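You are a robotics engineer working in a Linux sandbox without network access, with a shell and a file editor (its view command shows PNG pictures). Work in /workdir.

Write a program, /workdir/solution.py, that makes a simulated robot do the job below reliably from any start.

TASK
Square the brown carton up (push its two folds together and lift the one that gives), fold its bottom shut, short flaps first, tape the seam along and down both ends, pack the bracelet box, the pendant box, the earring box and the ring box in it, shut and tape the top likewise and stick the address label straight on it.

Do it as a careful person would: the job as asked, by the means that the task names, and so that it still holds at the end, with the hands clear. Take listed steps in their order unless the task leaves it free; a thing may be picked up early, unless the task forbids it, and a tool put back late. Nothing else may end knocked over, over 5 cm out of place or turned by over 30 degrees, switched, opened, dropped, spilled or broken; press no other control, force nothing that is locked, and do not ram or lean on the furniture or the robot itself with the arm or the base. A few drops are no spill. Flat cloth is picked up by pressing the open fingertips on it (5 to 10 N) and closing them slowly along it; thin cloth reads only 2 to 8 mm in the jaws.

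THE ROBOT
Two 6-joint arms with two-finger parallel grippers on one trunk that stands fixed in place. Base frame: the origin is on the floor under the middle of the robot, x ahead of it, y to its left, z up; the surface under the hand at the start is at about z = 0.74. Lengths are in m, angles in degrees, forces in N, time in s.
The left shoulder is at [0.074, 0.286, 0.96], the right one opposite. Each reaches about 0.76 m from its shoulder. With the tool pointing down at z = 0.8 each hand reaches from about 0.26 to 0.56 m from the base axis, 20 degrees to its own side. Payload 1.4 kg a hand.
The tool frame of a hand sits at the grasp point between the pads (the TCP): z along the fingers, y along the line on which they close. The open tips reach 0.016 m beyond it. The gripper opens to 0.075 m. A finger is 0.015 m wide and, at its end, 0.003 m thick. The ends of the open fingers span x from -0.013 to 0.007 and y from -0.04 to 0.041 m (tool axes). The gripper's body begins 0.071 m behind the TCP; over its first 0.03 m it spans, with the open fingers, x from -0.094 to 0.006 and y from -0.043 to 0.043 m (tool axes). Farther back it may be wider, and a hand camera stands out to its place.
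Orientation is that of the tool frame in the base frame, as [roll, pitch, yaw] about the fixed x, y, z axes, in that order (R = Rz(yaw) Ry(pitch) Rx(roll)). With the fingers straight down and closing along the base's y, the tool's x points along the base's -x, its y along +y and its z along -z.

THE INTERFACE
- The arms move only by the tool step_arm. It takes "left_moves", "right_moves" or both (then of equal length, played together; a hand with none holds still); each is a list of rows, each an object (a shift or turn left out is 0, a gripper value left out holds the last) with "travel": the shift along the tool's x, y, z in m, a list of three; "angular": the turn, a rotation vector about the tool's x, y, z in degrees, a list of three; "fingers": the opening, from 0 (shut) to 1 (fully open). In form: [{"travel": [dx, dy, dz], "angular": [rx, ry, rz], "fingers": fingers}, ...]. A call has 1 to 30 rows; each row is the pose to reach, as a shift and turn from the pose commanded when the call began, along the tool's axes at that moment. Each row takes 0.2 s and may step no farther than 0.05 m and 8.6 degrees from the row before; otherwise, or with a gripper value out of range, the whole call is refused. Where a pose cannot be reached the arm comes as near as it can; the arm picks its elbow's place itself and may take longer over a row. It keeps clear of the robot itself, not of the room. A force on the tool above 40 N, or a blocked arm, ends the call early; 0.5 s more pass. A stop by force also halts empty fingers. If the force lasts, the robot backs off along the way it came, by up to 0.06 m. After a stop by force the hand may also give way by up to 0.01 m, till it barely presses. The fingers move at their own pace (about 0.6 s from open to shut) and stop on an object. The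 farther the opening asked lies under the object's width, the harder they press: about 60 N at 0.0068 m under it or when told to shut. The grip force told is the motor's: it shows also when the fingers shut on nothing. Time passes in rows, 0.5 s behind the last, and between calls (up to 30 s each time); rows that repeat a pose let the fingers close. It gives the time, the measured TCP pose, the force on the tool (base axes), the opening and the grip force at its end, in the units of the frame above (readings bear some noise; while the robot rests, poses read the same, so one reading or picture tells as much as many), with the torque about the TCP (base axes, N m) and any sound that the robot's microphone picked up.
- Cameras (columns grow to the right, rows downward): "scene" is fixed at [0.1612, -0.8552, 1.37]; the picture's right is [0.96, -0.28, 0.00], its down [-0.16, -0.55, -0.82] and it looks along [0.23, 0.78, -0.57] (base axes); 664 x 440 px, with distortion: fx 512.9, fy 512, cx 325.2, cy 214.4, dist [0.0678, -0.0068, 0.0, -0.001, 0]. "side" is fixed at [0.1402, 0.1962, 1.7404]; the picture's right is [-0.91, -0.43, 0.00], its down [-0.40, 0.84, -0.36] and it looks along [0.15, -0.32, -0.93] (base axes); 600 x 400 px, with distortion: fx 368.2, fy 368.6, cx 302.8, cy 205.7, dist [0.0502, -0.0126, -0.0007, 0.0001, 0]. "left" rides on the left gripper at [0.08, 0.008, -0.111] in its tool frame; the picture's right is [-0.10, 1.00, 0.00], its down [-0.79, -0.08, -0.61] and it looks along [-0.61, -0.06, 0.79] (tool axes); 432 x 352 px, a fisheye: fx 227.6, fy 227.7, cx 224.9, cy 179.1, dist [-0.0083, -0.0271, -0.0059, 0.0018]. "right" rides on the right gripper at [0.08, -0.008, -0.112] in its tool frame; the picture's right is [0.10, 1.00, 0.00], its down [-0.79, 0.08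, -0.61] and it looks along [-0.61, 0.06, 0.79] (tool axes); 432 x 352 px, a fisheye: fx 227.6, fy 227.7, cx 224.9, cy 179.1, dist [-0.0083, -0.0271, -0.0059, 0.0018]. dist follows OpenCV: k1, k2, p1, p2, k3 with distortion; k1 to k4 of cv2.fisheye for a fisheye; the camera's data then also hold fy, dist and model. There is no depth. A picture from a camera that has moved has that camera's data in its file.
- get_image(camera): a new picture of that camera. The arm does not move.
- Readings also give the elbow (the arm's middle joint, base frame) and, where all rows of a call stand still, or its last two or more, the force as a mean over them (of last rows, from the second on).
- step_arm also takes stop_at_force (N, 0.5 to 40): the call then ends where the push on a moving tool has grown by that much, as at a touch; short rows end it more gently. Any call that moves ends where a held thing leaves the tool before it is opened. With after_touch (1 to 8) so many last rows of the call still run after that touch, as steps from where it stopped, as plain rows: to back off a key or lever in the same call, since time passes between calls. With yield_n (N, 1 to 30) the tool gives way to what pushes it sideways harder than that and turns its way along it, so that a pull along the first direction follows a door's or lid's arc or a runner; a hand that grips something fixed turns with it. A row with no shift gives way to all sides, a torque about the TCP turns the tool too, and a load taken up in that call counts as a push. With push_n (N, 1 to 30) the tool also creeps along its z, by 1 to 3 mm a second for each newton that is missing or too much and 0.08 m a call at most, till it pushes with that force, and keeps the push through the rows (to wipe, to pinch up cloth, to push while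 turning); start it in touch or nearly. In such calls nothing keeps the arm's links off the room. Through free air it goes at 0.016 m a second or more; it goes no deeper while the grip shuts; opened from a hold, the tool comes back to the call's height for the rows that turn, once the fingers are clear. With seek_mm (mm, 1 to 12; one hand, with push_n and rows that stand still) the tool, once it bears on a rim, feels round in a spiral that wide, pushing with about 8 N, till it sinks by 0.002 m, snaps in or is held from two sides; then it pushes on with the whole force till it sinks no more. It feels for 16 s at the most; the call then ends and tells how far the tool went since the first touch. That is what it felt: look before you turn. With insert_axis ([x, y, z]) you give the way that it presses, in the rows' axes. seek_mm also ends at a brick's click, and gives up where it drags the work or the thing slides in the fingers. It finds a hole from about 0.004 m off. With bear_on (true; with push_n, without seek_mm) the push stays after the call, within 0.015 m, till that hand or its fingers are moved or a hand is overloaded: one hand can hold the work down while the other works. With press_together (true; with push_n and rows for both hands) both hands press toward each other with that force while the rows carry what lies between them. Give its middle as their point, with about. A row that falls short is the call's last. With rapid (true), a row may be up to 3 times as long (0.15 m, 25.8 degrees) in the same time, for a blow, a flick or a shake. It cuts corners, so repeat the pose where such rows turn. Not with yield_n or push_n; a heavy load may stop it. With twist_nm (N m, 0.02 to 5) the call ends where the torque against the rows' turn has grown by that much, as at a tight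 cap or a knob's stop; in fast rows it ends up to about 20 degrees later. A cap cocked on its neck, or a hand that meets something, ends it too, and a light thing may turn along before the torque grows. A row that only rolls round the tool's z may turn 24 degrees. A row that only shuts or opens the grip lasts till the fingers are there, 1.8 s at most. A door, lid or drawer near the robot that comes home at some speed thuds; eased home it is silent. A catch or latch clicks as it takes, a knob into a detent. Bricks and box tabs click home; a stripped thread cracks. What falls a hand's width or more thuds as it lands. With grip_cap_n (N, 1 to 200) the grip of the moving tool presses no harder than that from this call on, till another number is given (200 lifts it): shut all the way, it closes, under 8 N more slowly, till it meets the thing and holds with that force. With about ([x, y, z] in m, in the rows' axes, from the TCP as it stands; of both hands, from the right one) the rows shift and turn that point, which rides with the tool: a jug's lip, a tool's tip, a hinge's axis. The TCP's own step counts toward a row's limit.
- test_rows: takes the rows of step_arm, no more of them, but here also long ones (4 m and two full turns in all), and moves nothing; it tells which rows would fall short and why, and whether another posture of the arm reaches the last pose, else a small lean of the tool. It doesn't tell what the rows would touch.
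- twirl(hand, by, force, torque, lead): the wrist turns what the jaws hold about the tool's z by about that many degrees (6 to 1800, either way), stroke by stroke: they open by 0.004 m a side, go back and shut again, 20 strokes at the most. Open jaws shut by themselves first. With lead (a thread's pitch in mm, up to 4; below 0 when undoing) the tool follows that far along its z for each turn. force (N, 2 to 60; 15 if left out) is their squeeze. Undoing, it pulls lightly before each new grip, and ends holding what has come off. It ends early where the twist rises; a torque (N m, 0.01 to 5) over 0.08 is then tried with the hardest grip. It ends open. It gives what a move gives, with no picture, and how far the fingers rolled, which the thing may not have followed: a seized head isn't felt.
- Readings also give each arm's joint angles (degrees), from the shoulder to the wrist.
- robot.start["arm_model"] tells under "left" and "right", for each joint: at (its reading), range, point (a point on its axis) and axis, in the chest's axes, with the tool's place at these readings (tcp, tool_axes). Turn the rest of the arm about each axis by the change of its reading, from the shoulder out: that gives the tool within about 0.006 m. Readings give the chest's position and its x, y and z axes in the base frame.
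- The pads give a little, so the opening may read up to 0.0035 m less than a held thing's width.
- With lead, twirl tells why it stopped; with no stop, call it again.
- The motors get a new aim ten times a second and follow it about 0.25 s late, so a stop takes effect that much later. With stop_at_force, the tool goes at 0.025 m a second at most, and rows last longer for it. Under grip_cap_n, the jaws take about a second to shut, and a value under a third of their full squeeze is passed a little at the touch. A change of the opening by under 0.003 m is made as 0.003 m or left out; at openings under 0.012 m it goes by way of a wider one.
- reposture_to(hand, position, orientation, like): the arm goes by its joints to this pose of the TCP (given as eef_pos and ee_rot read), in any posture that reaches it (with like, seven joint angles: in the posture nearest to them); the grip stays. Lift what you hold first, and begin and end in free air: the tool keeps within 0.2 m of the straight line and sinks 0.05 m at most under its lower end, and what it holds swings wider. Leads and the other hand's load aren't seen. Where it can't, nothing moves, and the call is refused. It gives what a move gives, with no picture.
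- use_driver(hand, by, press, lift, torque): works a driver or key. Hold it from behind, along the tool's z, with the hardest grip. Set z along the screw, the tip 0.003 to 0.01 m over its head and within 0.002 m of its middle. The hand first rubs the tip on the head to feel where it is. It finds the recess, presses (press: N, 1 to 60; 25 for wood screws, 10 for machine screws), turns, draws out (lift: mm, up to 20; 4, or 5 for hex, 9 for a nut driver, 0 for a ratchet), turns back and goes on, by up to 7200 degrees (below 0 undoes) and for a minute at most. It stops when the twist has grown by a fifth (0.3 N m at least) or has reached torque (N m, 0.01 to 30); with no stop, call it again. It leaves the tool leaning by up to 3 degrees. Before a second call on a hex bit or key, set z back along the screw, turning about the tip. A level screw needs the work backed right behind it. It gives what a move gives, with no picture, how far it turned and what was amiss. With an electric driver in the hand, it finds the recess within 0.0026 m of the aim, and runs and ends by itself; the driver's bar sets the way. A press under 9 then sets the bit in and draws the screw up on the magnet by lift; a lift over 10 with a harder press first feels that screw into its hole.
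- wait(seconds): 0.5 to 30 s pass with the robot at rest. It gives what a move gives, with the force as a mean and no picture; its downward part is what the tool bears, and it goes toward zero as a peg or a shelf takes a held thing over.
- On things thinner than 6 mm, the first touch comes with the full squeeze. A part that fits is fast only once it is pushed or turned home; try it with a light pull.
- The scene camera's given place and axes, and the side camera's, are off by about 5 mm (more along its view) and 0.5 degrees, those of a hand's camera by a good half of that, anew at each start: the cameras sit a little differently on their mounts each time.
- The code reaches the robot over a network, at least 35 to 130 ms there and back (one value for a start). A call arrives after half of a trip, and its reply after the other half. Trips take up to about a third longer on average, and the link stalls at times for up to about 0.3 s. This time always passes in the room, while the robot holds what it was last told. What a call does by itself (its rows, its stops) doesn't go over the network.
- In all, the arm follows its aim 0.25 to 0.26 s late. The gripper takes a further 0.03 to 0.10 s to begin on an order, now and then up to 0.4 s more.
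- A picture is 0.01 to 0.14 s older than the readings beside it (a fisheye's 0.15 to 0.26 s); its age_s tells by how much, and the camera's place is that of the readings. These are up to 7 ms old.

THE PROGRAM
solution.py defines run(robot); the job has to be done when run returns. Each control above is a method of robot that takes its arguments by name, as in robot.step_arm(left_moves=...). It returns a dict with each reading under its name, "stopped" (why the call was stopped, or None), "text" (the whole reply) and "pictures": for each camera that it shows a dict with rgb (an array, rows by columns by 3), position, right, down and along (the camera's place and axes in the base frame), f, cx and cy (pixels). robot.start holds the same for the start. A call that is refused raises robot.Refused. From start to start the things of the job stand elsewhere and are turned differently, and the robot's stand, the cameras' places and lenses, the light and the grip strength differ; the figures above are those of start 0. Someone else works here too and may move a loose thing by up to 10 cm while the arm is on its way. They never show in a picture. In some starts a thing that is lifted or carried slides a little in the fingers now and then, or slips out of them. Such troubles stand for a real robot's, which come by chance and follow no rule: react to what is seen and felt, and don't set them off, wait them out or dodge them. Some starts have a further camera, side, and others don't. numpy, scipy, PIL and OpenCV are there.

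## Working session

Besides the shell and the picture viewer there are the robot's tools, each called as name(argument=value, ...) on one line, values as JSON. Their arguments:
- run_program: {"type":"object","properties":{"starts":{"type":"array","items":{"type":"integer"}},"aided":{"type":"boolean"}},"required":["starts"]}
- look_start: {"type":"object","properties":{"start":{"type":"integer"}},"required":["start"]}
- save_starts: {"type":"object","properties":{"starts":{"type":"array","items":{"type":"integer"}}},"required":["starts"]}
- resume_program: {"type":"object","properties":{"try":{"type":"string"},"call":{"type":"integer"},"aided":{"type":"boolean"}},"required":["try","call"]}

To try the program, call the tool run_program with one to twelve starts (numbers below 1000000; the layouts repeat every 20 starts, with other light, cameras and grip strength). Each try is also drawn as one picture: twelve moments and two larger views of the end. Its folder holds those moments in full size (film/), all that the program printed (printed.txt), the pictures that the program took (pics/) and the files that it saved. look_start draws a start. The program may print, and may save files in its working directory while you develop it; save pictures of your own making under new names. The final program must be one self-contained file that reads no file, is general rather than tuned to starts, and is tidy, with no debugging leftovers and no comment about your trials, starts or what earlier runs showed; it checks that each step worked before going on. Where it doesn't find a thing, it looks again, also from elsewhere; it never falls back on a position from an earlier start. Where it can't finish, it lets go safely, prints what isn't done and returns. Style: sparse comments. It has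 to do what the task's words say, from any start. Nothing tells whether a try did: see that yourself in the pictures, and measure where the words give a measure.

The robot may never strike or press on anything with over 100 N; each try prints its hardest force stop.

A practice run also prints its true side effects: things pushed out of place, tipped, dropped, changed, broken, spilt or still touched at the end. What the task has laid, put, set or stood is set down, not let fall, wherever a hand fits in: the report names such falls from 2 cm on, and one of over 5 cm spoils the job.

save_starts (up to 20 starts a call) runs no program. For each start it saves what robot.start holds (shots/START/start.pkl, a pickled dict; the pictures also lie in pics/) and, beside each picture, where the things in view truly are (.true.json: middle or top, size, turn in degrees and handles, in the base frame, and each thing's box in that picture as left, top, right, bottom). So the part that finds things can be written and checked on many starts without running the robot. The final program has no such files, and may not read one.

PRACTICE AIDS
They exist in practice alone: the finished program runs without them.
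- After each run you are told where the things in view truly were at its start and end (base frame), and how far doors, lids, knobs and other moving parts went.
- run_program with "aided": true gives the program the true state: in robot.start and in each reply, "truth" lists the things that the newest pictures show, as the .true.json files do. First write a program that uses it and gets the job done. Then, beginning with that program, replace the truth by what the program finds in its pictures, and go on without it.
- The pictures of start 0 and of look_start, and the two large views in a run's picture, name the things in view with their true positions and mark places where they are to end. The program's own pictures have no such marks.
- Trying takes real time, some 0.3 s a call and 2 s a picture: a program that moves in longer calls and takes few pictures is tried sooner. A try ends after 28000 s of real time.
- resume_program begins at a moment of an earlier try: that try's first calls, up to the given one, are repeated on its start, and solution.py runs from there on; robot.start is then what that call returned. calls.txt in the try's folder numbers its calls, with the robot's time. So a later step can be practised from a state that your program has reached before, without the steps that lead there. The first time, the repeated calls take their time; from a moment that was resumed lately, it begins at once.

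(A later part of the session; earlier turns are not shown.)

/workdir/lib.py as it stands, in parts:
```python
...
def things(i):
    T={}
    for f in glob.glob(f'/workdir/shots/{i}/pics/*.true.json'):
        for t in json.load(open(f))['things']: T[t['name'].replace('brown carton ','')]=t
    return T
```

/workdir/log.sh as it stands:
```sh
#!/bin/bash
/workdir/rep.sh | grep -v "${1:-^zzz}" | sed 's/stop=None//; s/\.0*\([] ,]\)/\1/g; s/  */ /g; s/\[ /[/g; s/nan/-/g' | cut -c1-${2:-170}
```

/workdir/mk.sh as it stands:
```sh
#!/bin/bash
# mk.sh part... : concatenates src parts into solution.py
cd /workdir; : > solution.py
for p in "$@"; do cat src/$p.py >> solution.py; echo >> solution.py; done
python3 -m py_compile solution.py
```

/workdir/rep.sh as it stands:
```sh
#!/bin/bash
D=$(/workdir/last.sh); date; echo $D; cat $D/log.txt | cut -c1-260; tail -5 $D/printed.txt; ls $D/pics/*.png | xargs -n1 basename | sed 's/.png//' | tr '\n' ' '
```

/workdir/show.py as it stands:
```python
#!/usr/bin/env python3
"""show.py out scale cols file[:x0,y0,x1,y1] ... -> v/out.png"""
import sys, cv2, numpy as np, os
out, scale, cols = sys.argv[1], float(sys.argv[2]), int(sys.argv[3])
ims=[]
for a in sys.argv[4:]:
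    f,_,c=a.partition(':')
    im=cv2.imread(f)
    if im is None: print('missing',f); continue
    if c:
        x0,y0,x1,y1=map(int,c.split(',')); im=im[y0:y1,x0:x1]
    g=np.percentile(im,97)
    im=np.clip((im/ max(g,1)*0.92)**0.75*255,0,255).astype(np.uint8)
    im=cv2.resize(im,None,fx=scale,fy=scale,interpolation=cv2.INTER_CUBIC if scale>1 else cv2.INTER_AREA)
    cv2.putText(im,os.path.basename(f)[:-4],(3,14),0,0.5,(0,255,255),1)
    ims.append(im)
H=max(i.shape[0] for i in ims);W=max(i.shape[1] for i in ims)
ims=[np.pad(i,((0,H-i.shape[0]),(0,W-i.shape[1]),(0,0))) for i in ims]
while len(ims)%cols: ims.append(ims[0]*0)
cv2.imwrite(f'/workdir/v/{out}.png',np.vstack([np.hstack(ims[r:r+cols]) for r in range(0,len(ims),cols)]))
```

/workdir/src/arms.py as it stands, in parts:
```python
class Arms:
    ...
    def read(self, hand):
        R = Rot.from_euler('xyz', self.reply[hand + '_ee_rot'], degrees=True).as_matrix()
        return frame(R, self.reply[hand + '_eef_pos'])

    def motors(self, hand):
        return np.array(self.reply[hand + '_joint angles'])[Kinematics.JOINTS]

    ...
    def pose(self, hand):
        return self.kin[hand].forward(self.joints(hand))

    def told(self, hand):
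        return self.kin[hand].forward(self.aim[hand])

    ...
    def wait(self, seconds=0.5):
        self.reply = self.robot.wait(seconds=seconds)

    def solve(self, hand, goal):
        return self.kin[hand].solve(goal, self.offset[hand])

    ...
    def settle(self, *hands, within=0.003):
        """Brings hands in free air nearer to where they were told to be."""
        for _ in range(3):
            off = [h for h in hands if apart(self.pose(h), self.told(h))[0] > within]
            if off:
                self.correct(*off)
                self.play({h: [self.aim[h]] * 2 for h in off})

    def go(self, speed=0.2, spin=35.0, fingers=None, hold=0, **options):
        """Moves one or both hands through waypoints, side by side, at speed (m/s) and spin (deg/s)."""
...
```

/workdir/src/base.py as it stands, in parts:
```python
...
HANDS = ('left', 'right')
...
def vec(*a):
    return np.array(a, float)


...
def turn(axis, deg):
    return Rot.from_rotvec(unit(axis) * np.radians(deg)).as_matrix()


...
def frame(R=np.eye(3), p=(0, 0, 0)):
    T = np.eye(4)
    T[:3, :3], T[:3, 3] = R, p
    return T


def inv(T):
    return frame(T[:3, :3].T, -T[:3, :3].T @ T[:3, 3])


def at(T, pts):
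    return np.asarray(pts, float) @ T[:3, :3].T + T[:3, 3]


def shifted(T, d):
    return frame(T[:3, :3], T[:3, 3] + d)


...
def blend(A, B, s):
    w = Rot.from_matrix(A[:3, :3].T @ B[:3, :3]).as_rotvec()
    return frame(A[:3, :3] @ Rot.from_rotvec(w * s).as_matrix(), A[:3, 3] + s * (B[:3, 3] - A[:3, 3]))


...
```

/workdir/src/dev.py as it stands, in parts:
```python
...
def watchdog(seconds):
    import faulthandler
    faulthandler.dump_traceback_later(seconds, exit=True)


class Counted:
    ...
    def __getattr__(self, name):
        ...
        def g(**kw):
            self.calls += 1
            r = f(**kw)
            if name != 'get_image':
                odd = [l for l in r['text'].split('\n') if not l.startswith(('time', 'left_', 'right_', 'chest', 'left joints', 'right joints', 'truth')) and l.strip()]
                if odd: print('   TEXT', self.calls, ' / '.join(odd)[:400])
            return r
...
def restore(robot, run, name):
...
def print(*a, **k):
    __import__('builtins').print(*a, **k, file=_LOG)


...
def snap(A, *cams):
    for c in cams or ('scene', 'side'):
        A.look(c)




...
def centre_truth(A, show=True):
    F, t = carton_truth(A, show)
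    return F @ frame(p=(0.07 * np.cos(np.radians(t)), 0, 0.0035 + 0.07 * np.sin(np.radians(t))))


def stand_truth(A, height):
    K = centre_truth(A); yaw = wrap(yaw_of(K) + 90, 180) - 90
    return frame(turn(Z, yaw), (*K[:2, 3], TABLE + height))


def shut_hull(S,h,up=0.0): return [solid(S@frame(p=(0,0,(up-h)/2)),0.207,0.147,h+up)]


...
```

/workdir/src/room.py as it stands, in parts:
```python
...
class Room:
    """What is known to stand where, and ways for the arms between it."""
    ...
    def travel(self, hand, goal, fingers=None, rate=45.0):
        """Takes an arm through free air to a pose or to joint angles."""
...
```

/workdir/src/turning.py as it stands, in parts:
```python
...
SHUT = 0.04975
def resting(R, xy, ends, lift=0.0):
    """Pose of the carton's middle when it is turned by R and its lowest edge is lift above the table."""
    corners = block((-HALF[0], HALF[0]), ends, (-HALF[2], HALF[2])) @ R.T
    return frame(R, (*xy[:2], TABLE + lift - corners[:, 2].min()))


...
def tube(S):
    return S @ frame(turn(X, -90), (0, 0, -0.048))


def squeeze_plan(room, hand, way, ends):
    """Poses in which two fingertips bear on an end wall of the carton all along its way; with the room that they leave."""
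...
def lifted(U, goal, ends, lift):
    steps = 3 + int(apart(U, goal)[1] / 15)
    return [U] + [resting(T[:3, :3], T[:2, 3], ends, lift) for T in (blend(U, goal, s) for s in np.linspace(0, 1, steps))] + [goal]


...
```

```bash
cd /workdir; ./log.sh route 150
```

```text
/workdir/runs/063_start17
 carton c[0.39 -0.153 0.859] rpy[-89.9 0 -77.2] skew 87 bot[90.1, 89.9, 90.2, 89.9] top[-0.7, -0, -, -] n9 err0.3
 squeeze left 0.021 [0.81 0.29 0.51] [-0.59 0.4 0.7 ]
 squeeze right 0.009 [-0.81 0.15 0.57] [-0.59 -0.21 -0.78]
[582.2] touch | l p[0.365 -0.04 0.864] lag[4 -1 3] 0.6d F[0 6 4] w50.5 | r p[0.414 -0.276 0.86 ] lag[0 -1 0] 0.7d F[2 -6 -4] w49.8
 carton c[0.39 -0.15 0.859] rpy[-89.9 -0 -76.9] skew 87 bot[90.1, 89.9, 90.2, 89.9] top[-, -0, -, -0] n10 err0.6
[583.3] carry | l p[0.363 -0.042 0.865] lag[3 -2 3] 0.7d F[1 7 2] w50.2 | r p[0.416 -0.273 0.864] lag[2 1 3] 0.4d F[0 0 4] w49.8
 carton c[0.39 -0.149 0.86 ] rpy[-90.1 -0.7 -76.5] skew 87 bot[90.1, 89.9, 90.2, 89.9] top[-, -0, -, -0] n10 err0.6
[584.3] carry | l p[0.362 -0.04 0.873] lag[1 -1 -4] 0.8d F[2 3 -6] w50.5 | r p[0.412 -0.269 0.874] lag[-2 5 -2] 0.7d F[6 -9 -5] w49.8
 carton c[0.388 -0.148 0.867] rpy[-89.9 -1.4 -77.1] skew 87 bot[90.1, 89.9, 90.2, 89.9] top[-, -0, -, -0] n10 err0.7
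[585.5] carry | l p[0.375 -0.038 0.892] lag[6 -1 -2] 0.9d F[-3 4 -6] w50.5 | r p[0.418 -0.271 0.886] lag[1 2 -1] 1.4d F[1 -6 -5] w49.8
 carton c[0.398 -0.147 0.881] rpy[-100.8 -1.1 -79.1] skew 87 bot[90.1, 89.9, 90.2, 89.9] top[-, -0, -, -0] n10 err0.6
[586.8] carry | l p[0.379 -0.037 0.9 ] lag[1 -3 -5] 1.6d F[-2 5 -6] w50.5 | r p[0.421 -0.268 0.894] lag[3 3 -1] 2.4d F[0 -5 -5] w49.8
 carton c[0.381 -0.148 0.859] rpy[-90 0 -75.4] skew 87 bot[90.1, 89.9, 90.2, 89.9] top[-, -0, -, -0] n10 err0.6
[588.1] carry | l p[0.386 -0.036 0.906] lag[-1 -4 -3] 1.9d F[-7 10 1] w50.5 | r p[0.424 -0.267 0.896] lag[4 3 -1] 2.0d F[1 -5 -5] w49.8
 carton c[0.383 -0.147 0.859] rpy[-90 -0 -76.8] skew 87 bot[90.1, 89.9, 90.2, 89.9] top[-, -0, -, -0] n10 err0.4
[589.2] carry | l p[0.398 -0.033 0.908] lag[2 -4 2] 1.9d F[-8 9 1] w50.5 | r p[0.426 -0.267 0.894] lag[4 1 0] 3.1d F[-6 -2 2] w49.8
 carton c[0.388 -0.146 0.859] rpy[-90.1 0 -79.4] skew 87 bot[90.1, 89.9, 90.2, 89.9] top[-, -0, -, -0] n10 err0.6
[590.4] carry | l p[0.414 -0.032 0.909] lag[8 -5 13] 3.0d F[-9 10 4] w50.5 | r p[0.428 -0.267 0.884] lag[4 -1 -1] 3.0d F[-6 -3 2] w49.8
 carton c[0.398 -0.145 0.862] rpy[-92.2 -0 -81.6] skew 87 bot[90.1, 89.8, 90.2, 89.8] top[-, -0, -, -0] n10 err0.5
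[591.8] carry | l p[0.436 -0.031 0.91 ] lag[21 -7 30] 6.3d F[-8 12 7] w50.5 | r p[0.432 -0.268 0.87 ] lag[6 -4 -2] 3.2d F[-6 -4 2] w49.8
 carton c[0.412 -0.144 0.867] rpy[-97.4 -0.1 -83.6] skew 87 bot[90.1, 89.8, 90.2, 89.8] top[-, -0, -, -0] n10 err0.7
[593] carry | l p[0.464 -0.03 0.905] lag[40 -8 46] 11.9d F[-5 11 8] w50.5 | r p[0.434 -0.267 0.852] lag[6 -5 -1] 2.2d F[-8 -5 2] w49.8
 carton c[0.432 -0.142 0.873] rpy[-106.9 -0.1 -86.2] skew 87 bot[90.1, 89.8, 90.1, 89.8] top[-, -0, -, -0] n10 err0.6
[594.1] carry | l p[0.432 -0.017 0.821] lag[-1 3 -12] 1.8d F[-12 9 0] w50.5 | r p[0.431 -0.254 0.831] lag[0 7 -1] 1.2d F[-9 -1 2] w49.8
 carton c[0.41 -0.129 0.86 ] rpy[-90 -0.3 -86.2] skew 87 bot[-, 89.8, 90.1, 89.8] top[-, -0, 1.2, 1.2] n10 err0.5
[595.3] carry | l p[0.43 -0.019 0.817] lag[-2 1 0] 1.6d F[-2 7 3] w50.5 | r p[0.432 -0.253 0.816] lag[1 7 -1] 0.8d F[-5 -1 4] w49.8
 carton c[0.41 -0.131 0.859] rpy[-90 -0 -86.5] skew 87 bot[-, 89.8, 90.1, 89.8] top[-, 1.4, 1.2, 1.3] n10 err0.5
[597.7] off | l p[0.431 0.011 0.804] lag[-2 6 -13] 2.6d F[11 -3 -3] w50.5 | r p[0.432 -0.287 0.818] lag[1 -1 1] 0.6d F[-8 5 3] w49.8
 carton c[0.41 -0.132 0.859] rpy[-90 0 -86.5] skew 87 bot[-, 89.8, 90.1, 89.8] top[-, 1.4, 1.2, 1.3] n10 err0.5
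 carton c[0.41 -0.132 0.859] rpy[-89.9 0 -86.4] skew 87 bot[90.1, 89.8, 90.1, -] top[0.5, 1.4, -, -] n8 err0.5
CHECKPOINT lying call 365
K [[0.06 0 1 0.41]
 [-1 0 0.06 -0.14]
 [-0 -1 0 0.86]
 [0 0 0 1 ]] goal [[0 -1 0 0.43]
 [-1 -0 0 -0.14]
 [0 -0 -1 0.81]
 [0 0 0 1 ]]
stand_up left 0.043 [[0.6428 0.766 0 ]
 [0.015 -0.104 0.0717]]
[621.2] in | l p[0.307 -0.157 0.929] lag[0 0 -1] 0.3d F[-3 7 2] w30.4 | r p[0.306 -0.391 0.998] lag[0 -1 1] 0.6d F[3 -2 3] w49.8
 carton c[0.41 -0.132 0.859] rpy[-89.9 -0 -86.5] skew 87 bot[90.1, 89.8, 90.1, 89.8] top[0.5, 1.4, -, -] n10 err0.6
[624.4] grip | l p[0.351 -0.153 0.953] lag[2 1 -12] 2.1d F[2 -7 -2] w0 | r p[0.306 -0.391 0.998] lag[0 -1 1] 0.6d F[4 -2 3] w49.8
 carton c[0.41 -0.132 0.859] rpy[-89.9 -0 -86.5] skew 87 bot[90.1, 89.8, 90.1, 89.8] top[0.5, 1.4, -, -] n10 err0.6
[628.4] up | l p[0.442 -0.141 0.929] lag[10 -7 19] 3.6d F[-10 9 2] w0 | r p[0.306 -0.39 0.997] lag[0 -1 1] 0.5d F[3 -2 3] w49.8
 carton c[0.419 -0.137 0.859] rpy[-90.1 -0.1 -85.8] skew 87 bot[90.1, 89.8, 90.1, 89.8] top[0.2, -, 2.5, -] n10 err0.4
[629.8] down | l p[0.449 -0.151 0.927] lag[18 -18 34] 7.5d F[1 0 8] w0 | r p[0.306 -0.39 0.998] lag[0 -1 1] 0.6d F[4 -2 2] w49.8
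 carton c[0.425 -0.145 0.859] rpy[-90 -0 -86.2] skew 87 bot[90.1, 89.8, 90.1, 89.8] top[-, 1.4, 2.5, -] n10 err0.5
 carton c[0.417 -0.133 0.859] rpy[-89.9 -0 -86 ] skew 87 bot[90.1, 89.8, 90.1, -] top[0.3, 1.4, -, -] n8 err0.6
CHECKPOINT open call 379
 carton c[0.417 -0.133 0.859] rpy[-89.9 -0 -86 ] skew 87 bot[90.1, 89.8, 90.1, -] top[0.3, 1.4, -, -] n8 err0.6
pack_plan pendant (21, 0, 8) 0.0053 15
pendant direct [-1.0026 -0.2482]
relay 42 (np.float64(0.010847857277868675), 'left') [0.3 0.15 0.755] -45.00000000000002
[649] at | l p[0.548 0.119 0.776] lag[2 0 7] 0.7d F[0 0 5] w74.9
[650.3] grip | l p[0.548 0.119 0.775] lag[2 0 6] 0.8d F[0 1 3] w54.8
[652.1] lifted | l p[0.539 0.118 0.828] lag[-1 4 -9] 1.3d F[1 1 -5] w54.8
[661.1] put | l p[0.303 0.147 0.778] lag[-1 1 9] 0.4d F[-1 2 8] w54.8
pendant direct [-0.1293 0.0119]
[675.4] at | r p[0.313 0.143 0.77 ] lag[3 -1 1] 0.8d F[2 1 3] w74.6
[676.7] grip | r p[0.312 0.143 0.772] lag[2 -1 3] 0.4d F[-8 -8 3] w54.8
[678.5] lifted | r p[0.312 0.137 0.827] lag[-3 -2 -11] 1.2d F[-1 1 -5] w54.8
[684.4] down | r p[0.421 -0.082 0.932] lag[7 13 53] 7.9d F[-1 -7 20] w54.8
 TEXT 407 stops so far: 1, the hardest at 48 N / stopped in row 6 (right hand): the force on the tool passed its limit at 48 N (the readings are from 
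[686.2] down stop=stopped in row 6 (right hand): the force on the tool passed its limit at 48 N (the readings are from after the stop); the commanded 
 TEXT 408 stops so far: 2, the hardest at 48 N / stopped in row 14 (right hand): the force on the tool passed its limit at 42 N (the readings are from
[689.5] in stop=stopped in row 14 (right hand): the force on the tool passed its limit at 42 N (the readings are from after the stop); the commanded p
 carton [-29 39] -1 pendant [-78 36 187] y-2 t11
 TEXT 411 stops so far: 2, the hardest at 48 N
 TEXT 412 stops so far: 3, the hardest at 48 N / stopped in row 12 (right hand): the force on the tool passed its limit at 42 N (the readings are from
 carton [-29 47] -1 pendant [-79 49 181] y-1 t0
shove [-0.0096 -0.0061]
 TEXT 413 stops so far: 3, the hardest at 48 N
 TEXT 414 stops so far: 4, the hardest at 48 N / stopped in row 16 (right hand): the arm was blocked (hand on something outside); the commanded pose i
 TEXT 415 stops so far: 5, the hardest at 48 N / stopped in row 18 (right hand): the arm was blocked (hand on something outside); the commanded pose i
[703.2] shoved stop=stopped in row 18 (right hand): the arm was blocked (hand on something outside); the commanded pose is now the measured one | r p[
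 carton [-30 48] -0 pendant [-79 51 182] y-2 t0
 TEXT 416 stops so far: 6, the hardest at 48 N / stopped in row 13 (right hand): the force on the tool passed its limit at 44 N (the readings are from
 TEXT 417 stops so far: 6, the hardest at 48 N
 carton [-5 14] 2 pendant [-46 0 190] y-1 t8
 TEXT 420 stops so far: 6, the hardest at 48 N
 carton c[0.43 -0.127 0.859] rpy[-90.2 -0.1 -83.9] skew 87 bot[90.2, 89.9, 90, -] top[-5, -1.2, -, -] n8 err0.6
pack_plan earring (21, -0.006, 8) 0.0072 35
earring direct [-0.1662 -0.5917]
relay 156 (np.float64(0.013833059785709284), 'left') [0.36 0.12 0.754] 165.0
 TEXT 423 stops so far: 6, the hardest at 48 N
 TEXT 424 stops so far: 6, the hardest at 48 N
 TEXT 425 stops so far: 6, the hardest at 48 N
 TEXT 426 stops so far: 6, the hardest at 48 N
 TEXT 427 stops so far: 6, the hardest at 48 N
 TEXT 428 stops so far: 6, the hardest at 48 N
[724.5] at | l p[0.404 0.132 0.77 ] lag[0 2 2] 0.8d F[-1 -1 4] w74.6
 TEXT 429 stops so far: 6, the hardest at 48 N
[725.8] grip | l p[0.41 0.129 0.772] lag[5 -1 4] 1.1d F[-4 2 3] w51.2
 TEXT 430 stops so far: 6, the hardest at 48 N
[727.6] lifted | l p[0.405 0.134 0.832] lag[0 4 -6] 0.9d F[0 1 -4] w50.5
 TEXT 431 stops so far: 6, the hardest at 48 N
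 TEXT 432 stops so far: 6, the hardest at 48 N
 TEXT 433 stops so far: 6, the hardest at 48 N
 TEXT 434 stops so far: 6, the hardest at 48 N
 TEXT 435 stops so far: 6, the hardest at 48 N
 TEXT 436 stops so far: 6, the hardest at 48 N
[737.6] put | l p[0.36 0.12 0.772] lag[0 0 4] 0.5d F[1 -1 5] w50.5
 TEXT 437 stops so far: 6, the hardest at 48 N
 TEXT 438 stops so far: 6, the hardest at 48 N
 TEXT 439 stops so far: 6, the hardest at 48 N
earring direct [-0.208 0.0257]
 TEXT 441 heard: thud, thud / stops so far: 6, the hardest at 48 N
 TEXT 442 stops so far: 6, the hardest at 48 N
 TEXT 443 stops so far: 6, the hardest at 48 N
 TEXT 444 stops so far: 6, the hardest at 48 N
 TEXT 445 stops so far: 6, the hardest at 48 N
 TEXT 446 stops so far: 6, the hardest at 48 N
[755.1] at | r p[0.355 0.125 0.771] lag[1 2 4] 0.8d F[-1 0 3] w74.9
 TEXT 447 stops so far: 6, the hardest at 48 N
[756.5] grip | r p[0.354 0.125 0.771] lag[0 2 4] 0.6d F[-5 -12 2] w55.1
 TEXT 448 stops so far: 6, the hardest at 48 N
[758.3] lifted | r p[0.348 0.12 0.823] lag[1 -5 -12] 1.3d F[0 0 -5] w50.5
 TEXT 449 stops so far: 6, the hardest at 48 N
 TEXT 450 stops so far: 6, the hardest at 48 N
 TEXT 451 stops so far: 6, the hardest at 48 N
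 TEXT 452 stops so far: 6, the hardest at 48 N
 TEXT 453 stops so far: 6, the hardest at 48 N
[766.6] down | r p[0.434 -0.181 0.93 ] lag[-1 -13 52] 8.8d F[3 8 22] w50.8
 TEXT 454 stops so far: 7, the hardest at 48 N / stopped in row 6 (right hand): the force on the tool passed its limit at 45 N (the readings are from 
[768.4] down stop=stopped in row 6 (right hand): the force on the tool passed its limit at 45 N (the readings are from after the stop); the commanded 
 TEXT 455 stops so far: 8, the hardest at 48 N / stopped in row 15 (right hand): the force on the tool passed its limit at 43 N (the readings are from
[771.9] in stop=stopped in row 15 (right hand): the force on the tool passed its limit at 43 N (the readings are from after the stop); the commanded p
 carton [18 10] 3 earring [71 10 182] y7 t2
 TEXT 458 stops so far: 8, the hardest at 48 N
 TEXT 459 stops so far: 9, the hardest at 48 N / stopped in row 11 (right hand): the force on the tool passed its limit at 41 N (the readings are from
 carton [17 12] 3 earring [70 14 181] y6 t1
shove [-0.0096 -0.0061]
 TEXT 460 stops so far: 9, the hardest at 48 N
 TEXT 461 stops so far: 10, the hardest at 48 N / stopped in row 14 (right hand): the arm was blocked (hand on something outside); the commanded pose 
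 TEXT 462 stops so far: 11, the hardest at 48 N / stopped in row 17 (right hand): the arm was blocked (hand on something outside); the commanded pose 
[784.7] shoved stop=stopped in row 17 (right hand): the arm was blocked (hand on something outside); the commanded pose is now the measured one | r p[
 carton [18 13] 3 earring [71 15 182] y7 t1
 TEXT 463 stops so far: 12, the hardest at 48 N / stopped in row 12 (right hand): the force on the tool passed its limit at 42 N (the readings are fro
MISS right -3 [33 41 61 88 109 -62]
 TEXT 464 stops so far: 13, the hardest at 48 N / stopped in row 8 (right hand): the force on the tool passed its limit at 42 N (the readings are from
 carton [18 13] 3 earring [72 14 183] y7 t4
 TEXT 467 stops so far: 13, the hardest at 48 N
 carton c[0.471 -0.221 0.859] rpy[-90.1 -0 -115.1] skew 87 bot[90.3, 90, 90, 90] top[-7.3, 1.4, -, -] n9 err0.7
pack_plan bracelet (17, 0, 16) 0.0016 0
bracelet direct [-0.1499 -0.9861]
 ~~~~^^^^^^^^^^^^^^^^^^^^^^^^^^^^^^^^^^^^^^^^^^^^^^
 File "solution.py", line 1261, in pack
 plan = relay_plan(room, name, B, places, np.tile(worth, 2) / 4); print('relay', len(places), plan[:2], plan[-1][:3, 3], yaw_of(plan[-1]))
 ~~~~~~~~^^^^^^^
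TypeError: 'float' object is not subscriptable
395_side 396_side 397_side 398_side 399_side 422_side 423_scene 429_side 437_side 439_side 440_side 458_side 470_right 471_side 479_right 480_side 482
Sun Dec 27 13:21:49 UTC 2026
```

```bash
cd /workdir; python3 - <<'E'
s=open('src/dev.py').read()
s=s.replace("'right joints', 'truth'))","'right joints', 'truth', 'stops so far'))")
open('src/dev.py','w').write(s)
E
cat > src/x.py <<'E'
def run(robot):
    watchdog(600)
    A,e=restore(robot,'060_start17','turned'); room=Room(A); H=0.1675
    def see(up):
        snap(A,'side'); S=stand_truth(A,H); room.things['carton']=shut_hull(S,H,up); return S
    ends=(-SHUT,0.1195)
    for force in (10,18):
        S=see(0); U=tube(S)
        goal=resting(turn(Z,-90)@turn(X,-180),(0.43,-0.14),ends)
        way=lifted(U,goal,ends,0.015)
        paths={h:squeeze_plan(room,h,way,ends)[1] for h in HANDS}
        sq=lambda U,f: dict(left=f*U[:3,0],right=-f*U[:3,0])
        def rel():
            K=centre_truth(A); print('       ',*[np.round(at(inv(K)@A.pose(h),[(0,-.025,.016),(0,.025,.016)])*1000).ravel() for h in HANDS], np.round(A.force('left')),np.round(A.force('right')))
        for h in HANDS: room.travel(h,paths[h][0],0.05)
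        A.settle(*HANDS)
        A.go(**{h:p[1] for h,p in paths.items()},speed=0.04,hold=1); rel()
        n=len(way) if force>10 else 5
        for i in list(range(n))+([3,2,1,0] if force==10 else []):
            A.go(**{h:p[i+1] for h,p in paths.items()},speed=0.06,spin=20,hold=1,push=sq(way[i],force)); rel()
            if i==2: snap(A,'scene'); A.wait(3); rel()
        A.go(**{h:A.told(h) for h in HANDS},hold=1,push=sq(U,0))
        A.go(**{h:p[0 if force==10 else -1] for h,p in paths.items()},speed=0.05,hold=1); rel()
E
./mk.sh base arms vision survey room carton turning folding taping packing dev x
```

```text
(no output)
```

resume_program(try="060_start17", call=336, aided=true)

```text
start 17: the program ran to its end; ended at 628 s after 41 calls; force stops 0; side effects: none; picture: runs/064_start17/film.png
truly, at the start (base frame, m): brown carton middle [0.468, -0.131, 0.742], turned -91.0 degrees; bracelet box middle [0.666, -0.05, 0.753], turned 44.0 degrees; brown carton inside top [0.426, -0.131, 0.813], turned -91.0 degrees; pendant box middle [0.543, 0.116, 0.755], turned 130.0 degrees; earring box middle [0.398, 0.126, 0.754], turned -22.0 degrees; ring box middle [0.356, 0.236, 0.759], turned -83.0 degrees; address label middle [0.639, 0.101, 0.815], turned -88.0 degrees; brown carton front bottom flap middle [0.384, -0.13, 0.742], turned to 0.0 degrees (shut 90.0, open 0.0); brown carton left bottom flap middle [0.389, -0.1, 0.748], turned to 0.0 degrees (shut 90.0, open 0.0); brown carton back bottom flap middle [0.382, -0.27, 0.751], turned to 0.0 degrees (shut 90.0, open 0.0); care box middle [0.475, 0.455, 0.755], turned -90.0 degrees; brown carton left wall middle [0.469, -0.101, 0.748], turned to 2.0 degrees (shut 90.0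, open 0.0); brown carton right bottom flap middle [0.386, -0.3, 0.744], turned to -0.0 degrees (shut 90.0, open 0.0); brown carton back wall middle [0.466, -0.271, 0.751], turned to 178.0 degrees (shut 90.0, open 0.0); brown carton right wall middle [0.466, -0.302, 0.744], turned to 2.0 degrees (shut 90.0, open 0.0); brown carton left top flap middle [0.549, -0.103, 0.748], turned to 0.0 degrees (shut 90.0, open 0.0)
truly, at the end (base frame, m): brown carton middle [0.298, -0.133, 0.859], turned -91.0 degrees; bracelet box middle [0.666, -0.05, 0.753], turned 44.0 degrees; brown carton inside top [0.37, -0.135, 0.901], turned -91.0 degrees; pendant box middle [0.543, 0.116, 0.755], turned 130.0 degrees; earring box middle [0.398, 0.126, 0.754], turned -22.0 degrees; ring box middle [0.356, 0.236, 0.759], turned -83.0 degrees; address label middle [0.639, 0.101, 0.815], turned -88.0 degrees; brown carton right top flap middle [0.367, -0.239, 0.779], turned to 1.3 degrees (shut 90.0, open 0.0); brown carton left top flap middle [0.372, -0.037, 0.779], turned to 1.3 degrees (shut 90.0, open 0.0); brown carton right wall middle [0.367, -0.24, 0.859], turned to 87.2 degrees (shut 90.0, open 0.0); brown carton left wall middle [0.372, -0.036, 0.859], turned to 87.2 degrees (shut 90.0, open 0.0); brown carton right bottom flap middle [0.37, -0.204, 0.903], turned to 89.7 degrees (shut 90.0, open 0.0); brown carton left bottom flap middle [0.369, -0.072, 0.903], turned to 89.7 degrees (shut 90.0, open 0.0); brown carton back top flap middle [0.441, -0.143, 0.775], turned to -0.0 degrees (shut 90.0, open 0.0); brown carton back wall middle [0.441, -0.143, 0.859], turned to 92.8 degrees (shut 90.0, open 0.0); brown carton back bottom flap middle [0.405, -0.142, 0.907], turned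 to 89.9 degrees (shut 90.0, open 0.0)
truly, parts that move: brown carton front bottom flap turns from 90 (shut) to 0 (open) degrees: 0 at the start, 0 to 90.1 on the way, 90 at the end; brown carton left bottom flap turns from 90 (shut) to 0 (open) degrees: 0 at the start, 0 to 89.9 on the way, 89.7 at the end; brown carton back bottom flap turns from 90 (shut) to 0 (open) degrees: 0 at the start, 0 to 90.2 on the way, 89.9 at the end; brown carton left wall turns from 90 (shut) to 0 (open) degrees: 2 at the start, 2 to 87.3 on the way, 87.2 at the end; brown carton right bottom flap turns from 90 (shut) to 0 (open) degrees: -0 at the start, -0 to 89.9 on the way, 89.7 at the end; brown carton back wall turns from 90 (shut) to 0 (open) degrees: 178 at the start, 92.7 to 178 on the way, 92.8 at the end; brown carton right wall turns from 90 (shut) to 0 (open) degrees: 2 at the start, 2 to 87.3 on the way, 87.2 at the end; brown carton left top flap turns from 90 (shut) to 0 (open) degrees: 0 at the start, 0 to 2.1 on the way, 1.3 at the end
```

```bash
cd /workdir; ./log.sh route 150 | sed 's/skew.*//'
```

```text
/workdir/runs/064_start17
 carton c[0.39 -0.153 0.859] rpy[-89.9 0 -77.2] 
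 squeeze left 0.031 [0.91 0.35 0.2 ] [-0.41 0.79 0.46]
 squeeze right 0.018 [-0.81 0.15 0.57] [-0.59 -0.21 -0.78]
 carton c[0.39 -0.149 0.859] rpy[-90 -0 -76.5] 
 [-103 16 -15 -102 -9 28] [111 27 -5 112 -21 8] [-3 5 2] [4 -6 -5]
 carton c[0.387 -0.147 0.859] rpy[-89.9 -0 -75.7] 
 [-101 21 -17 -100 -3 27] [109 27 -5 110 -22 8] [2 4 -6] [5 -9 -6]
 carton c[0.392 -0.148 0.867] rpy[-89.5 -1.9 -77.1] 
 [-102 11 -23 -100 -13 21] [107 25 -4 108 -23 9] [-1 7 -7] [0 -3 -4]
 carton c[0.397 -0.145 0.879] rpy[-100.6 -1.3 -78.1] 
 [-102 13 -22 -100 -11 21] [109 25 -4 110 -23 8] [-3 4 -7] [2 -6 -5]
 carton c[0.397 -0.145 0.879] rpy[-100.9 -1.5 -78.2] 
 [-102 13 -24 -100 -11 20] [108 26 -5 110 -22 8] [-2 4 -6] [-1 -6 -5]
 carton c[0.382 -0.147 0.865] rpy[-89.7 3.7 -78.6] 
 [-101 -16 -5 -99 -22 45] [108 -8 6 107 -48 36] [-7 9 0] [1 -7 -5]
 carton c[0.385 -0.145 0.864] rpy[-89.9 2.8 -80.2] 
 [-101 -25 -4 -99 -21 46] [108 -13 3 108 -47 40] [-7 8 0] [-1 -6 -5]
 carton c[0.38 -0.146 0.862] rpy[-89.9 2.1 -79 ] 
 [-103 -15 -6 -101 -21 44] [107 -7 5 106 -47 36] [7 2 -2] [6 -9 -2]
 carton c[0.379 -0.146 0.861] rpy[-90.1 1.2 -78.1] 
 [-102 -1 -8 -100 -16 40] [107 -4 8 108 -49 29] [6 2 -2] [-0 -2 5]
 carton c[0.379 -0.146 0.861] rpy[-89.8 1.2 -77.9] 
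 [-102 -2 -7 -100 -17 41] [108 -5 8 108 -50 29] [6 2 -2] [0 -2 5]
 carton c[0.379 -0.147 0.86 ] rpy[-90 0.2 -77.1] 
 [-101 14 -10 -100 -10 34] [109 3 10 110 -45 23] [2 6 4] [-2 2 5]
 carton c[0.378 -0.148 0.859] rpy[-90 0 -76.6] 
 [-101 26 -7 -99 2 37] [108 18 8 109 -31 19] [2 6 5] [1 -3 7]
 carton c[0.379 -0.149 0.859] rpy[-90.1 0 -76.1] 
 [-131 27 -5 -129 3 39] [141 25 8 141 -24 21] [3 -6 -4] [-3 8 4]
 carton c[0.379 -0.149 0.859] rpy[-90.1 0 -76.1] 
 squeeze left 0.031 [0.91 0.35 0.2 ] [-0.41 0.79 0.46]
 squeeze right 0.018 [-0.81 0.15 0.57] [-0.59 -0.21 -0.78]
 carton c[0.378 -0.146 0.859] rpy[-90 0 -75.2] 
 [-102 18 -17 -101 -7 26] [111 29 -4 111 -19 9] [-2 6 3] [3 -6 -5]
 carton c[0.378 -0.143 0.86 ] rpy[-89.7 -0.8 -75.2] 
 [-101 25 -25 -99 1 19] [109 29 -3 110 -19 10] [2 10 -7] [3 -6 -3]
 carton c[0.38 -0.142 0.871] rpy[-88.7 -1.9 -76.1] 
 [-100 18 -32 -98 -5 13] [107 29 -3 108 -20 11] [-3 7 -7] [6 -10 -5]
 carton c[0.382 -0.139 0.878] rpy[-101 -1.3 -77.2] 
 [-101 18 -21 -99 -5 23] [107 28 -4 109 -21 9] [-4 9 -6] [3 -11 -4]
 carton c[0.381 -0.139 0.879] rpy[-101.7 -1.2 -77.3] 
 [-101 19 -21 -99 -5 23] [108 28 -3 109 -20 9] [-4 9 -7] [4 -12 -5]
 carton c[0.368 -0.145 0.867] rpy[-89.8 5 -77.6] 
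 [-100 -11 -2 -98 -17 47] [108 -9 12 106 -49 41] [-9 13 0] [2 -9 -6]
 carton c[0.371 -0.142 0.867] rpy[-90.1 4.5 -79.4] 
 [-101 -18 -2 -98 -14 47] [107 -14 10 106 -49 46] [-9 13 0] [-0 -9 -4]
 carton c[0.375 -0.138 0.866] rpy[-90.9 3 -80.3] 
 [-100 -21 -0 -98 -8 48] [108 -19 9 109 -47 50] [-10 14 0] [-5 -6 2]
 carton c[0.38 -0.139 0.86 ] rpy[-89.9 0.7 -80.6] 
 [-101 -27 3 -98 -3 47] [108 -9 4 111 -27 51] [-11 12 0] [-6 -5 2]
 carton c[0.382 -0.138 0.861] rpy[-90 1.1 -82 ] 
 [-100 -17 12 -98 15 51] [108 2 6 111 -6 56] [-12 12 1] [-5 -8 2]
 carton c[0.386 -0.137 0.861] rpy[-90 0.9 -84.2] 
 [-99 -1 18 -98 37 50] [108 17 7 111 18 57] [-13 10 2] [-8 -9 3]
 carton c[0.393 -0.135 0.863] rpy[-93.1 -0 -87.5] 
 [-99 6 26 -97 47 54] [108 35 14 110 44 63] [-14 8 4] [-8 -8 3]
 carton c[0.38 -0.132 0.859] rpy[-89.9 0 -90.4] 
 [-98 8 29 -96 52 52] [106 44 22 105 58 70] [-12 9 7] [-1 -11 4]
 carton c[0.38 -0.131 0.859] rpy[-90 -0 -90.4] 
 [-129 32 39 -131 75 64] [138 44 27 138 56 75] [-1 -2 1] [-7 5 2]
396_side 404_scene 410_scene 416_side 425_scene 
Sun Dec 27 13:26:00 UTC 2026
```

```bash
cd /workdir; p=runs/064_start17; ls $p/film; ./show.py a 2.0 2 $p/pics/404_scene.png:180,60,480,330 $p/pics/425_scene.png:180,60,480,330; grep -c . $p/calls.txt; sed -n '346,352p' $p/calls.txt | cut -c1-200
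```

```text
00_564s.png
01_564s.png
02_584s.png
03_584s.png
04_584s.png
05_593s.png
06_593s.png
07_611s.png
08_611s.png
09_611s.png
10_628s.png
11_628s.png
377
346 587.5 s wait
347 589.0 s step_arm
348 590.4 s step_arm
349 591.8 s step_arm
350 593.1 s step_arm
351 593.2 s get_image
352 596.8 s wait
```

View /workdir/v/a.png

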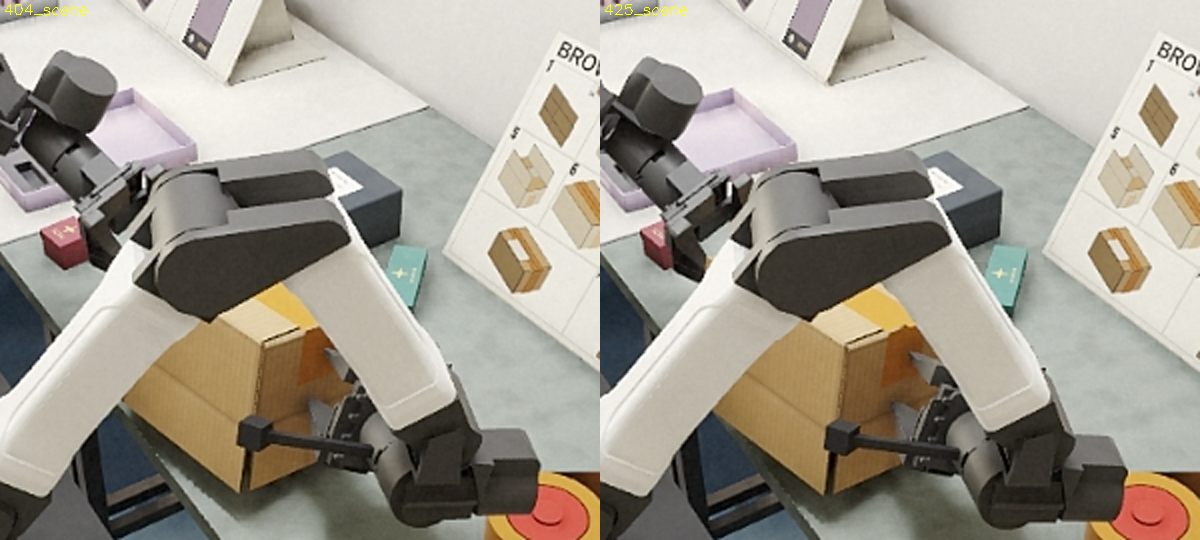

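```bash
cd /workdir; cat > src/x.py <<'E'
def run(robot):
    watchdog(600)
    A,e=restore(robot,'060_start17','turned'); room=Room(A); H=0.1675
    def see(up):
        snap(A,'side'); S=stand_truth(A,H); room.things['carton']=shut_hull(S,H,up); return S
    ends=(-SHUT,0.1195)
    force=15
    S=see(0); U=tube(S)
    goal=resting(turn(Z,-90)@turn(X,-180),(0.43,-0.14),ends)
    way=lifted(U,goal,ends,0.045)
    paths={h:squeeze_plan(room,h,way,ends)[1] for h in HANDS}
    sq=lambda U,f: dict(left=f*U[:3,0],right=-f*U[:3,0])
    def rel():
        K=centre_truth(A,False); print(np.round(K[:3,3]*1000),np.round(Rot.from_matrix(K[:3,:3]).as_euler('xyz',degrees=True)),*[np.round(at(inv(K)@A.pose(h),[(0,-.025,.016),(0,.025,.016)])*1000).ravel() for h in HANDS], np.round(A.force('left')),np.round(A.force('right')))
    for h in HANDS: room.travel(h,paths[h][0],0.05)
    A.settle(*HANDS)
    A.go(**{h:p[1] for h,p in paths.items()},speed=0.04,hold=1); rel()
    A.go(**{h:p[1] for h,p in paths.items()},speed=0.04,hold=1,push=sq(U,force)); rel()
    for i in range(len(way)-1):
        for s in (np.linspace(0,1,5)[1:] if i<4 else [1]):
            A.go(**{h:blend(p[i+1],p[i+2],s) for h,p in paths.items()},speed=0.06,spin=20,push=sq(way[i],force)); rel()
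        if i in (2,3): snap(A,'left','right','side')
    A.go(**{h:A.told(h) for h in HANDS},hold=1,push=sq(U,0))
    A.go(**{h:p[-1] for h,p in paths.items()},speed=0.05,hold=1); rel()
E
./mk.sh base arms vision survey room carton turning folding taping packing dev x
```

```text
(no output)
```

resume_program(try="060_start17", call=336, aided=true)

```text
start 17: the program ran to its end; ended at 605 s after 36 calls; force stops 0; side effects: none; picture: runs/065_start17/film.png
truly, at the start (base frame, m): brown carton middle [0.468, -0.131, 0.742], turned -91.0 degrees; bracelet box middle [0.666, -0.05, 0.753], turned 44.0 degrees; brown carton inside top [0.426, -0.131, 0.813], turned -91.0 degrees; pendant box middle [0.543, 0.116, 0.755], turned 130.0 degrees; earring box middle [0.398, 0.126, 0.754], turned -22.0 degrees; ring box middle [0.356, 0.236, 0.759], turned -83.0 degrees; address label middle [0.639, 0.101, 0.815], turned -88.0 degrees; brown carton front bottom flap middle [0.384, -0.13, 0.742], turned to 0.0 degrees (shut 90.0, open 0.0); brown carton left bottom flap middle [0.389, -0.1, 0.748], turned to 0.0 degrees (shut 90.0, open 0.0); brown carton back bottom flap middle [0.382, -0.27, 0.751], turned to 0.0 degrees (shut 90.0, open 0.0); care box middle [0.475, 0.455, 0.755], turned -90.0 degrees; brown carton left wall middle [0.469, -0.101, 0.748], turned to 2.0 degrees (shut 90.0, open 0.0); brown carton right bottom flap middle [0.386, -0.3, 0.744], turned to -0.0 degrees (shut 90.0, open 0.0); brown carton back wall middle [0.466, -0.271, 0.751], turned to 178.0 degrees (shut 90.0, open 0.0); brown carton right wall middle [0.466, -0.302, 0.744], turned to 2.0 degrees (shut 90.0, open 0.0); brown carton left top flap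 middle [0.549, -0.103, 0.748], turned to 0.0 degrees (shut 90.0, open 0.0)
truly, at the end (base frame, m): brown carton middle [0.378, -0.122, 0.885], turned -53.0 degrees; bracelet box middle [0.666, -0.05, 0.753], turned 44.0 degrees; pendant box middle [0.543, 0.116, 0.755], turned 130.0 degrees; earring box middle [0.379, 0.138, 0.754], turned -23.0 degrees; ring box middle [0.356, 0.236, 0.759], turned -83.0 degrees; address label middle [0.639, 0.101, 0.815], turned -88.0 degrees; brown carton right top flap middle [0.377, -0.254, 0.814], turned to 0.3 degrees (shut 90.0, open 0.0); brown carton left bottom flap middle [0.375, -0.045, 0.815], turned to 89.8 degrees (shut 90.0, open 0.0); brown carton right wall middle [0.441, -0.205, 0.813], turned to 87.3 degrees (shut 90.0, open 0.0); brown carton front bottom flap middle [0.416, -0.093, 0.85], turned to 90.1 degrees (shut 90.0, open 0.0); brown carton back bottom flap middle [0.42, -0.098, 0.777], turned to 90.1 degrees (shut 90.0, open 0.0); brown carton left wall middle [0.318, -0.043, 0.813], turned to 87.3 degrees (shut 90.0, open 0.0); brown carton right bottom flap middle [0.455, -0.15, 0.812], turned to 89.8 degrees (shut 90.0, open 0.0); brown carton back wall middle [0.382, -0.127, 0.742], turned to 92.7 degrees (shut 90.0, open 0.0); brown carton back top flap middle [0.315, -0.178, 0.742], turned to 0.1 degrees (shut 90.0, open 0.0); brown carton front top flap middle [0.311, -0.172, 0.886], turned to -0.7 degrees (shut 90.0, open 0.0)
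truly, parts that move: brown carton front bottom flap turns from 90 (shut) to 0 (open) degrees: 0 at the start, 0 to 90.1 on the way, 90.1 at the end; brown carton left bottom flap turns from 90 (shut) to 0 (open) degrees: 0 at the start, 0 to 89.9 on the way, 89.8 at the end; brown carton back bottom flap turns from 90 (shut) to 0 (open) degrees: 0 at the start, 0 to 90.2 on the way, 90.1 at the end; brown carton left wall turns from 90 (shut) to 0 (open) degrees: 2 at the start, 2 to 87.3 on the way, 87.3 at the end; brown carton right bottom flap turns from 90 (shut) to 0 (open) degrees: -0 at the start, -0 to 89.9 on the way, 89.8 at the end; brown carton back wall turns from 90 (shut) to 0 (open) degrees: 178 at the start, 92.7 to 178 on the way, 92.7 at the end; brown carton right wall turns from 90 (shut) to 0 (open) degrees: 2 at the start, 2 to 87.3 on the way, 87.3 at the end; brown carton left top flap turns from 90 (shut) to 0 (open) degrees: 0 at the start, 0 to 0 on the way, -0 at the end
```

```bash
cd /workdir; ./log.sh route 150 | sed 's/skew.*//'
```

```text
/workdir/runs/065_start17
 carton c[0.39 -0.153 0.859] rpy[-89.9 0 -77.2] 
 squeeze left 0.031 [0.91 0.35 0.2 ] [-0.41 0.79 0.46]
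 squeeze right 0.018 [-0.81 0.15 0.57] [-0.59 -0.21 -0.78]
[391 -152 859] [-90 0 -76] [-102 16 -15 -102 -9 28] [111 28 -5 112 -21 8] [-3 5 2] [4 -6 -5]
[387 -149 859] [-90 0 -76] [-101 24 -17 -99 0 27] [108 25 -5 109 -23 8] [1 7 -6] [5 -11 -5]
[392 -149 863] [-89 -2 -78] [-101 12 -29 -99 -11 15] [107 25 -4 108 -23 9] [-2 6 -6] [-0 -2 -3]
[393 -150 873] [-88 -3 -77] [-100 10 -26 -98 -12 19] [107 26 -4 108 -22 10] [-3 8 -7] [4 -5 -4]
[392 -150 885] [-90 -2 -77] [-101 13 -23 -99 -12 20] [107 25 -3 108 -23 10] [-0 4 -6] [2 -4 -5]
[394 -150 895] [-89 -2 -77] [-101 12 -25 -99 -11 19] [107 26 -3 108 -22 10] [-3 8 -6] [3 -6 -4]
[390 -148 900] [-93 -1 -77] [-101 18 -16 -99 -7 27] [107 26 -4 108 -22 9] [-4 8 -7] [5 -12 -6]
[394 -150 906] [-95 -1 -77] [-102 18 -21 -100 -7 23] [106 26 -4 107 -22 9] [-3 7 -6] [2 -7 -5]
[396 -150 906] [-98 -1 -77] [-102 12 -21 -100 -12 23] [106 26 -5 107 -22 8] [-3 6 -6] [1 -6 -5]
[398 -150 910] [-101 -1 -78] [-102 13 -24 -100 -11 19] [107 26 -4 108 -22 9] [-3 6 -6] [1 -6 -5]
[399 -151 913] [-103 -0 -78] [-102 12 -23 -100 -12 21] [106 26 -5 107 -22 8] [-3 6 -5] [1 -7 -5]
[400 -150 918] [-106 0 -78] [-102 13 -22 -100 -11 22] [106 26 -5 107 -22 8] [-4 7 -5] [1 -8 -4]
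[385 -135 859] [-90 -0 -72] [-71 -80 -11 -61 -90 36] [107 -39 -16 112 -79 12] [-2 1 -1] [1 -2 -3]
[384 -131 859] [-90 0 -73] [-70 -68 -12 -60 -76 36] [107 -43 -17 113 -82 13] [-5 2 -0] [-1 -1 -5]
[383 -131 859] [-90 -0 -73] [-60 -88 -8 -49 -96 40] [107 -45 -18 114 -82 15] [-3 -1 -3] [-1 -1 -4]
[383 -131 859] [-90 -0 -73] [-69 -71 -13 -58 -74 36] [107 -46 -17 114 -82 17] [-4 2 -1] [-1 -0 -4]
[383 -131 859] [-90 -0 -73] [-62 -84 -4 -50 -86 44] [107 -50 -18 114 -84 18] [-5 3 1] [-1 0 -3]
[383 -131 859] [-90 -0 -73] [-70 -70 -9 -59 -68 40] [106 -49 -19 114 -81 19] [-7 3 -0] [-1 -2 -4]
[383 -129 859] [-90 0 -73] [-63 -82 6 -51 -72 54] [103 -52 -19 112 -77 23] [-8 3 -0] [-7 5 1]
[383 -126 859] [-90 0 -73] [-60 -77 14 -47 -58 59] [105 -50 -17 115 -66 29] [-9 3 0] [-7 4 1]
[384 -126 859] [-90 -0 -73] [-61 -85 20 -46 -57 59] [105 -47 -17 117 -53 31] [-8 2 4] [-8 1 4]
[387 -125 859] [-90 0 -73] [-63 -90 26 -46 -54 57] [106 -45 -16 120 -40 32] [-8 1 9] [-8 -2 5]
[385 -119 864] [-94 -0 -78] [-59 -95 32 -44 -54 57] [109 -8 -5 117 3 43] [-4 1 14] [-5 0 1]
[399 -116 869] [-101 0 -79] [-61 -84 23 -44 -50 55] [109 49 -7 116 54 42] [-1 4 26] [-5 2 2]
[390 -121 813] [180 -0 -52] [-73 -95 -16 -59 -115 27] [129 83 -1 159 45 11] [-13 -1 3] [-8 6 4]
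396_side 414_left 415_right 416_side 422_left 423_right 424_side 
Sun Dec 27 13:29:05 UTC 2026
```

```bash
cd /workdir; cat > src/x.py <<'E'
def run(robot):
    watchdog(600)
    A,e=restore(robot,'060_start17','turned'); room=Room(A); H=0.1675
    def see(up):
        snap(A,'side'); S=stand_truth(A,H); room.things['carton']=shut_hull(S,H,up); return S
    ends=(-SHUT,0.1195)
    force=15
    S=see(0); U=tube(S)
    goal=resting(turn(Z,-90)@turn(X,-180),(0.43,-0.14),ends)
    way=lifted(U,goal,ends,0.02)
    paths={h:squeeze_plan(room,h,way,ends)[1] for h in HANDS}
    grips={h:inv(U)@paths[h][1] for h in HANDS}
    sq=lambda U,f: dict(left=f*U[:3,0],right=-f*U[:3,0])
    def rel(tag=''):
        K=centre_truth(A,False); print(tag,np.round(K[:3,3]*1000),np.round(Rot.from_matrix(K[:3,:3]).as_euler('xyz',degrees=True)),*[np.round(at(inv(K)@A.pose(h),[(0,-.025,.016),(0,.025,.016)])*1000).ravel() for h in HANDS], np.round(A.force('left')),np.round(A.force('right')), *[np.round(A.kin[h].solve(A.sent[h])[0]-A.motors(h),1) for h in HANDS])
    for h in HANDS: room.travel(h,paths[h][0],0.05)
    A.settle(*HANDS)
    A.go(**{h:p[1] for h,p in paths.items()},speed=0.04,hold=1)
    to=lambda T,**k: A.go(**{h:T@g for h,g in grips.items()},speed=0.06,spin=20,push=sq(T,force),**k)
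    to(U,hold=1); rel()
    for d in ((0,0,0.025),(0.06,0,0.025),(0,0,0.05),(0,0,0.03)): to(shifted(U,vec(*d))); rel('shift')
    V=shifted(U,0.03*Z)
    for a in (10,20,10,0,-10,-14,-16,-17,-18,-19,-20,-22,-25): to(V@frame(turn(X,a))); rel(a)
E
./mk.sh base arms vision survey room carton turning folding taping packing dev x
```

```text
(no output)
```

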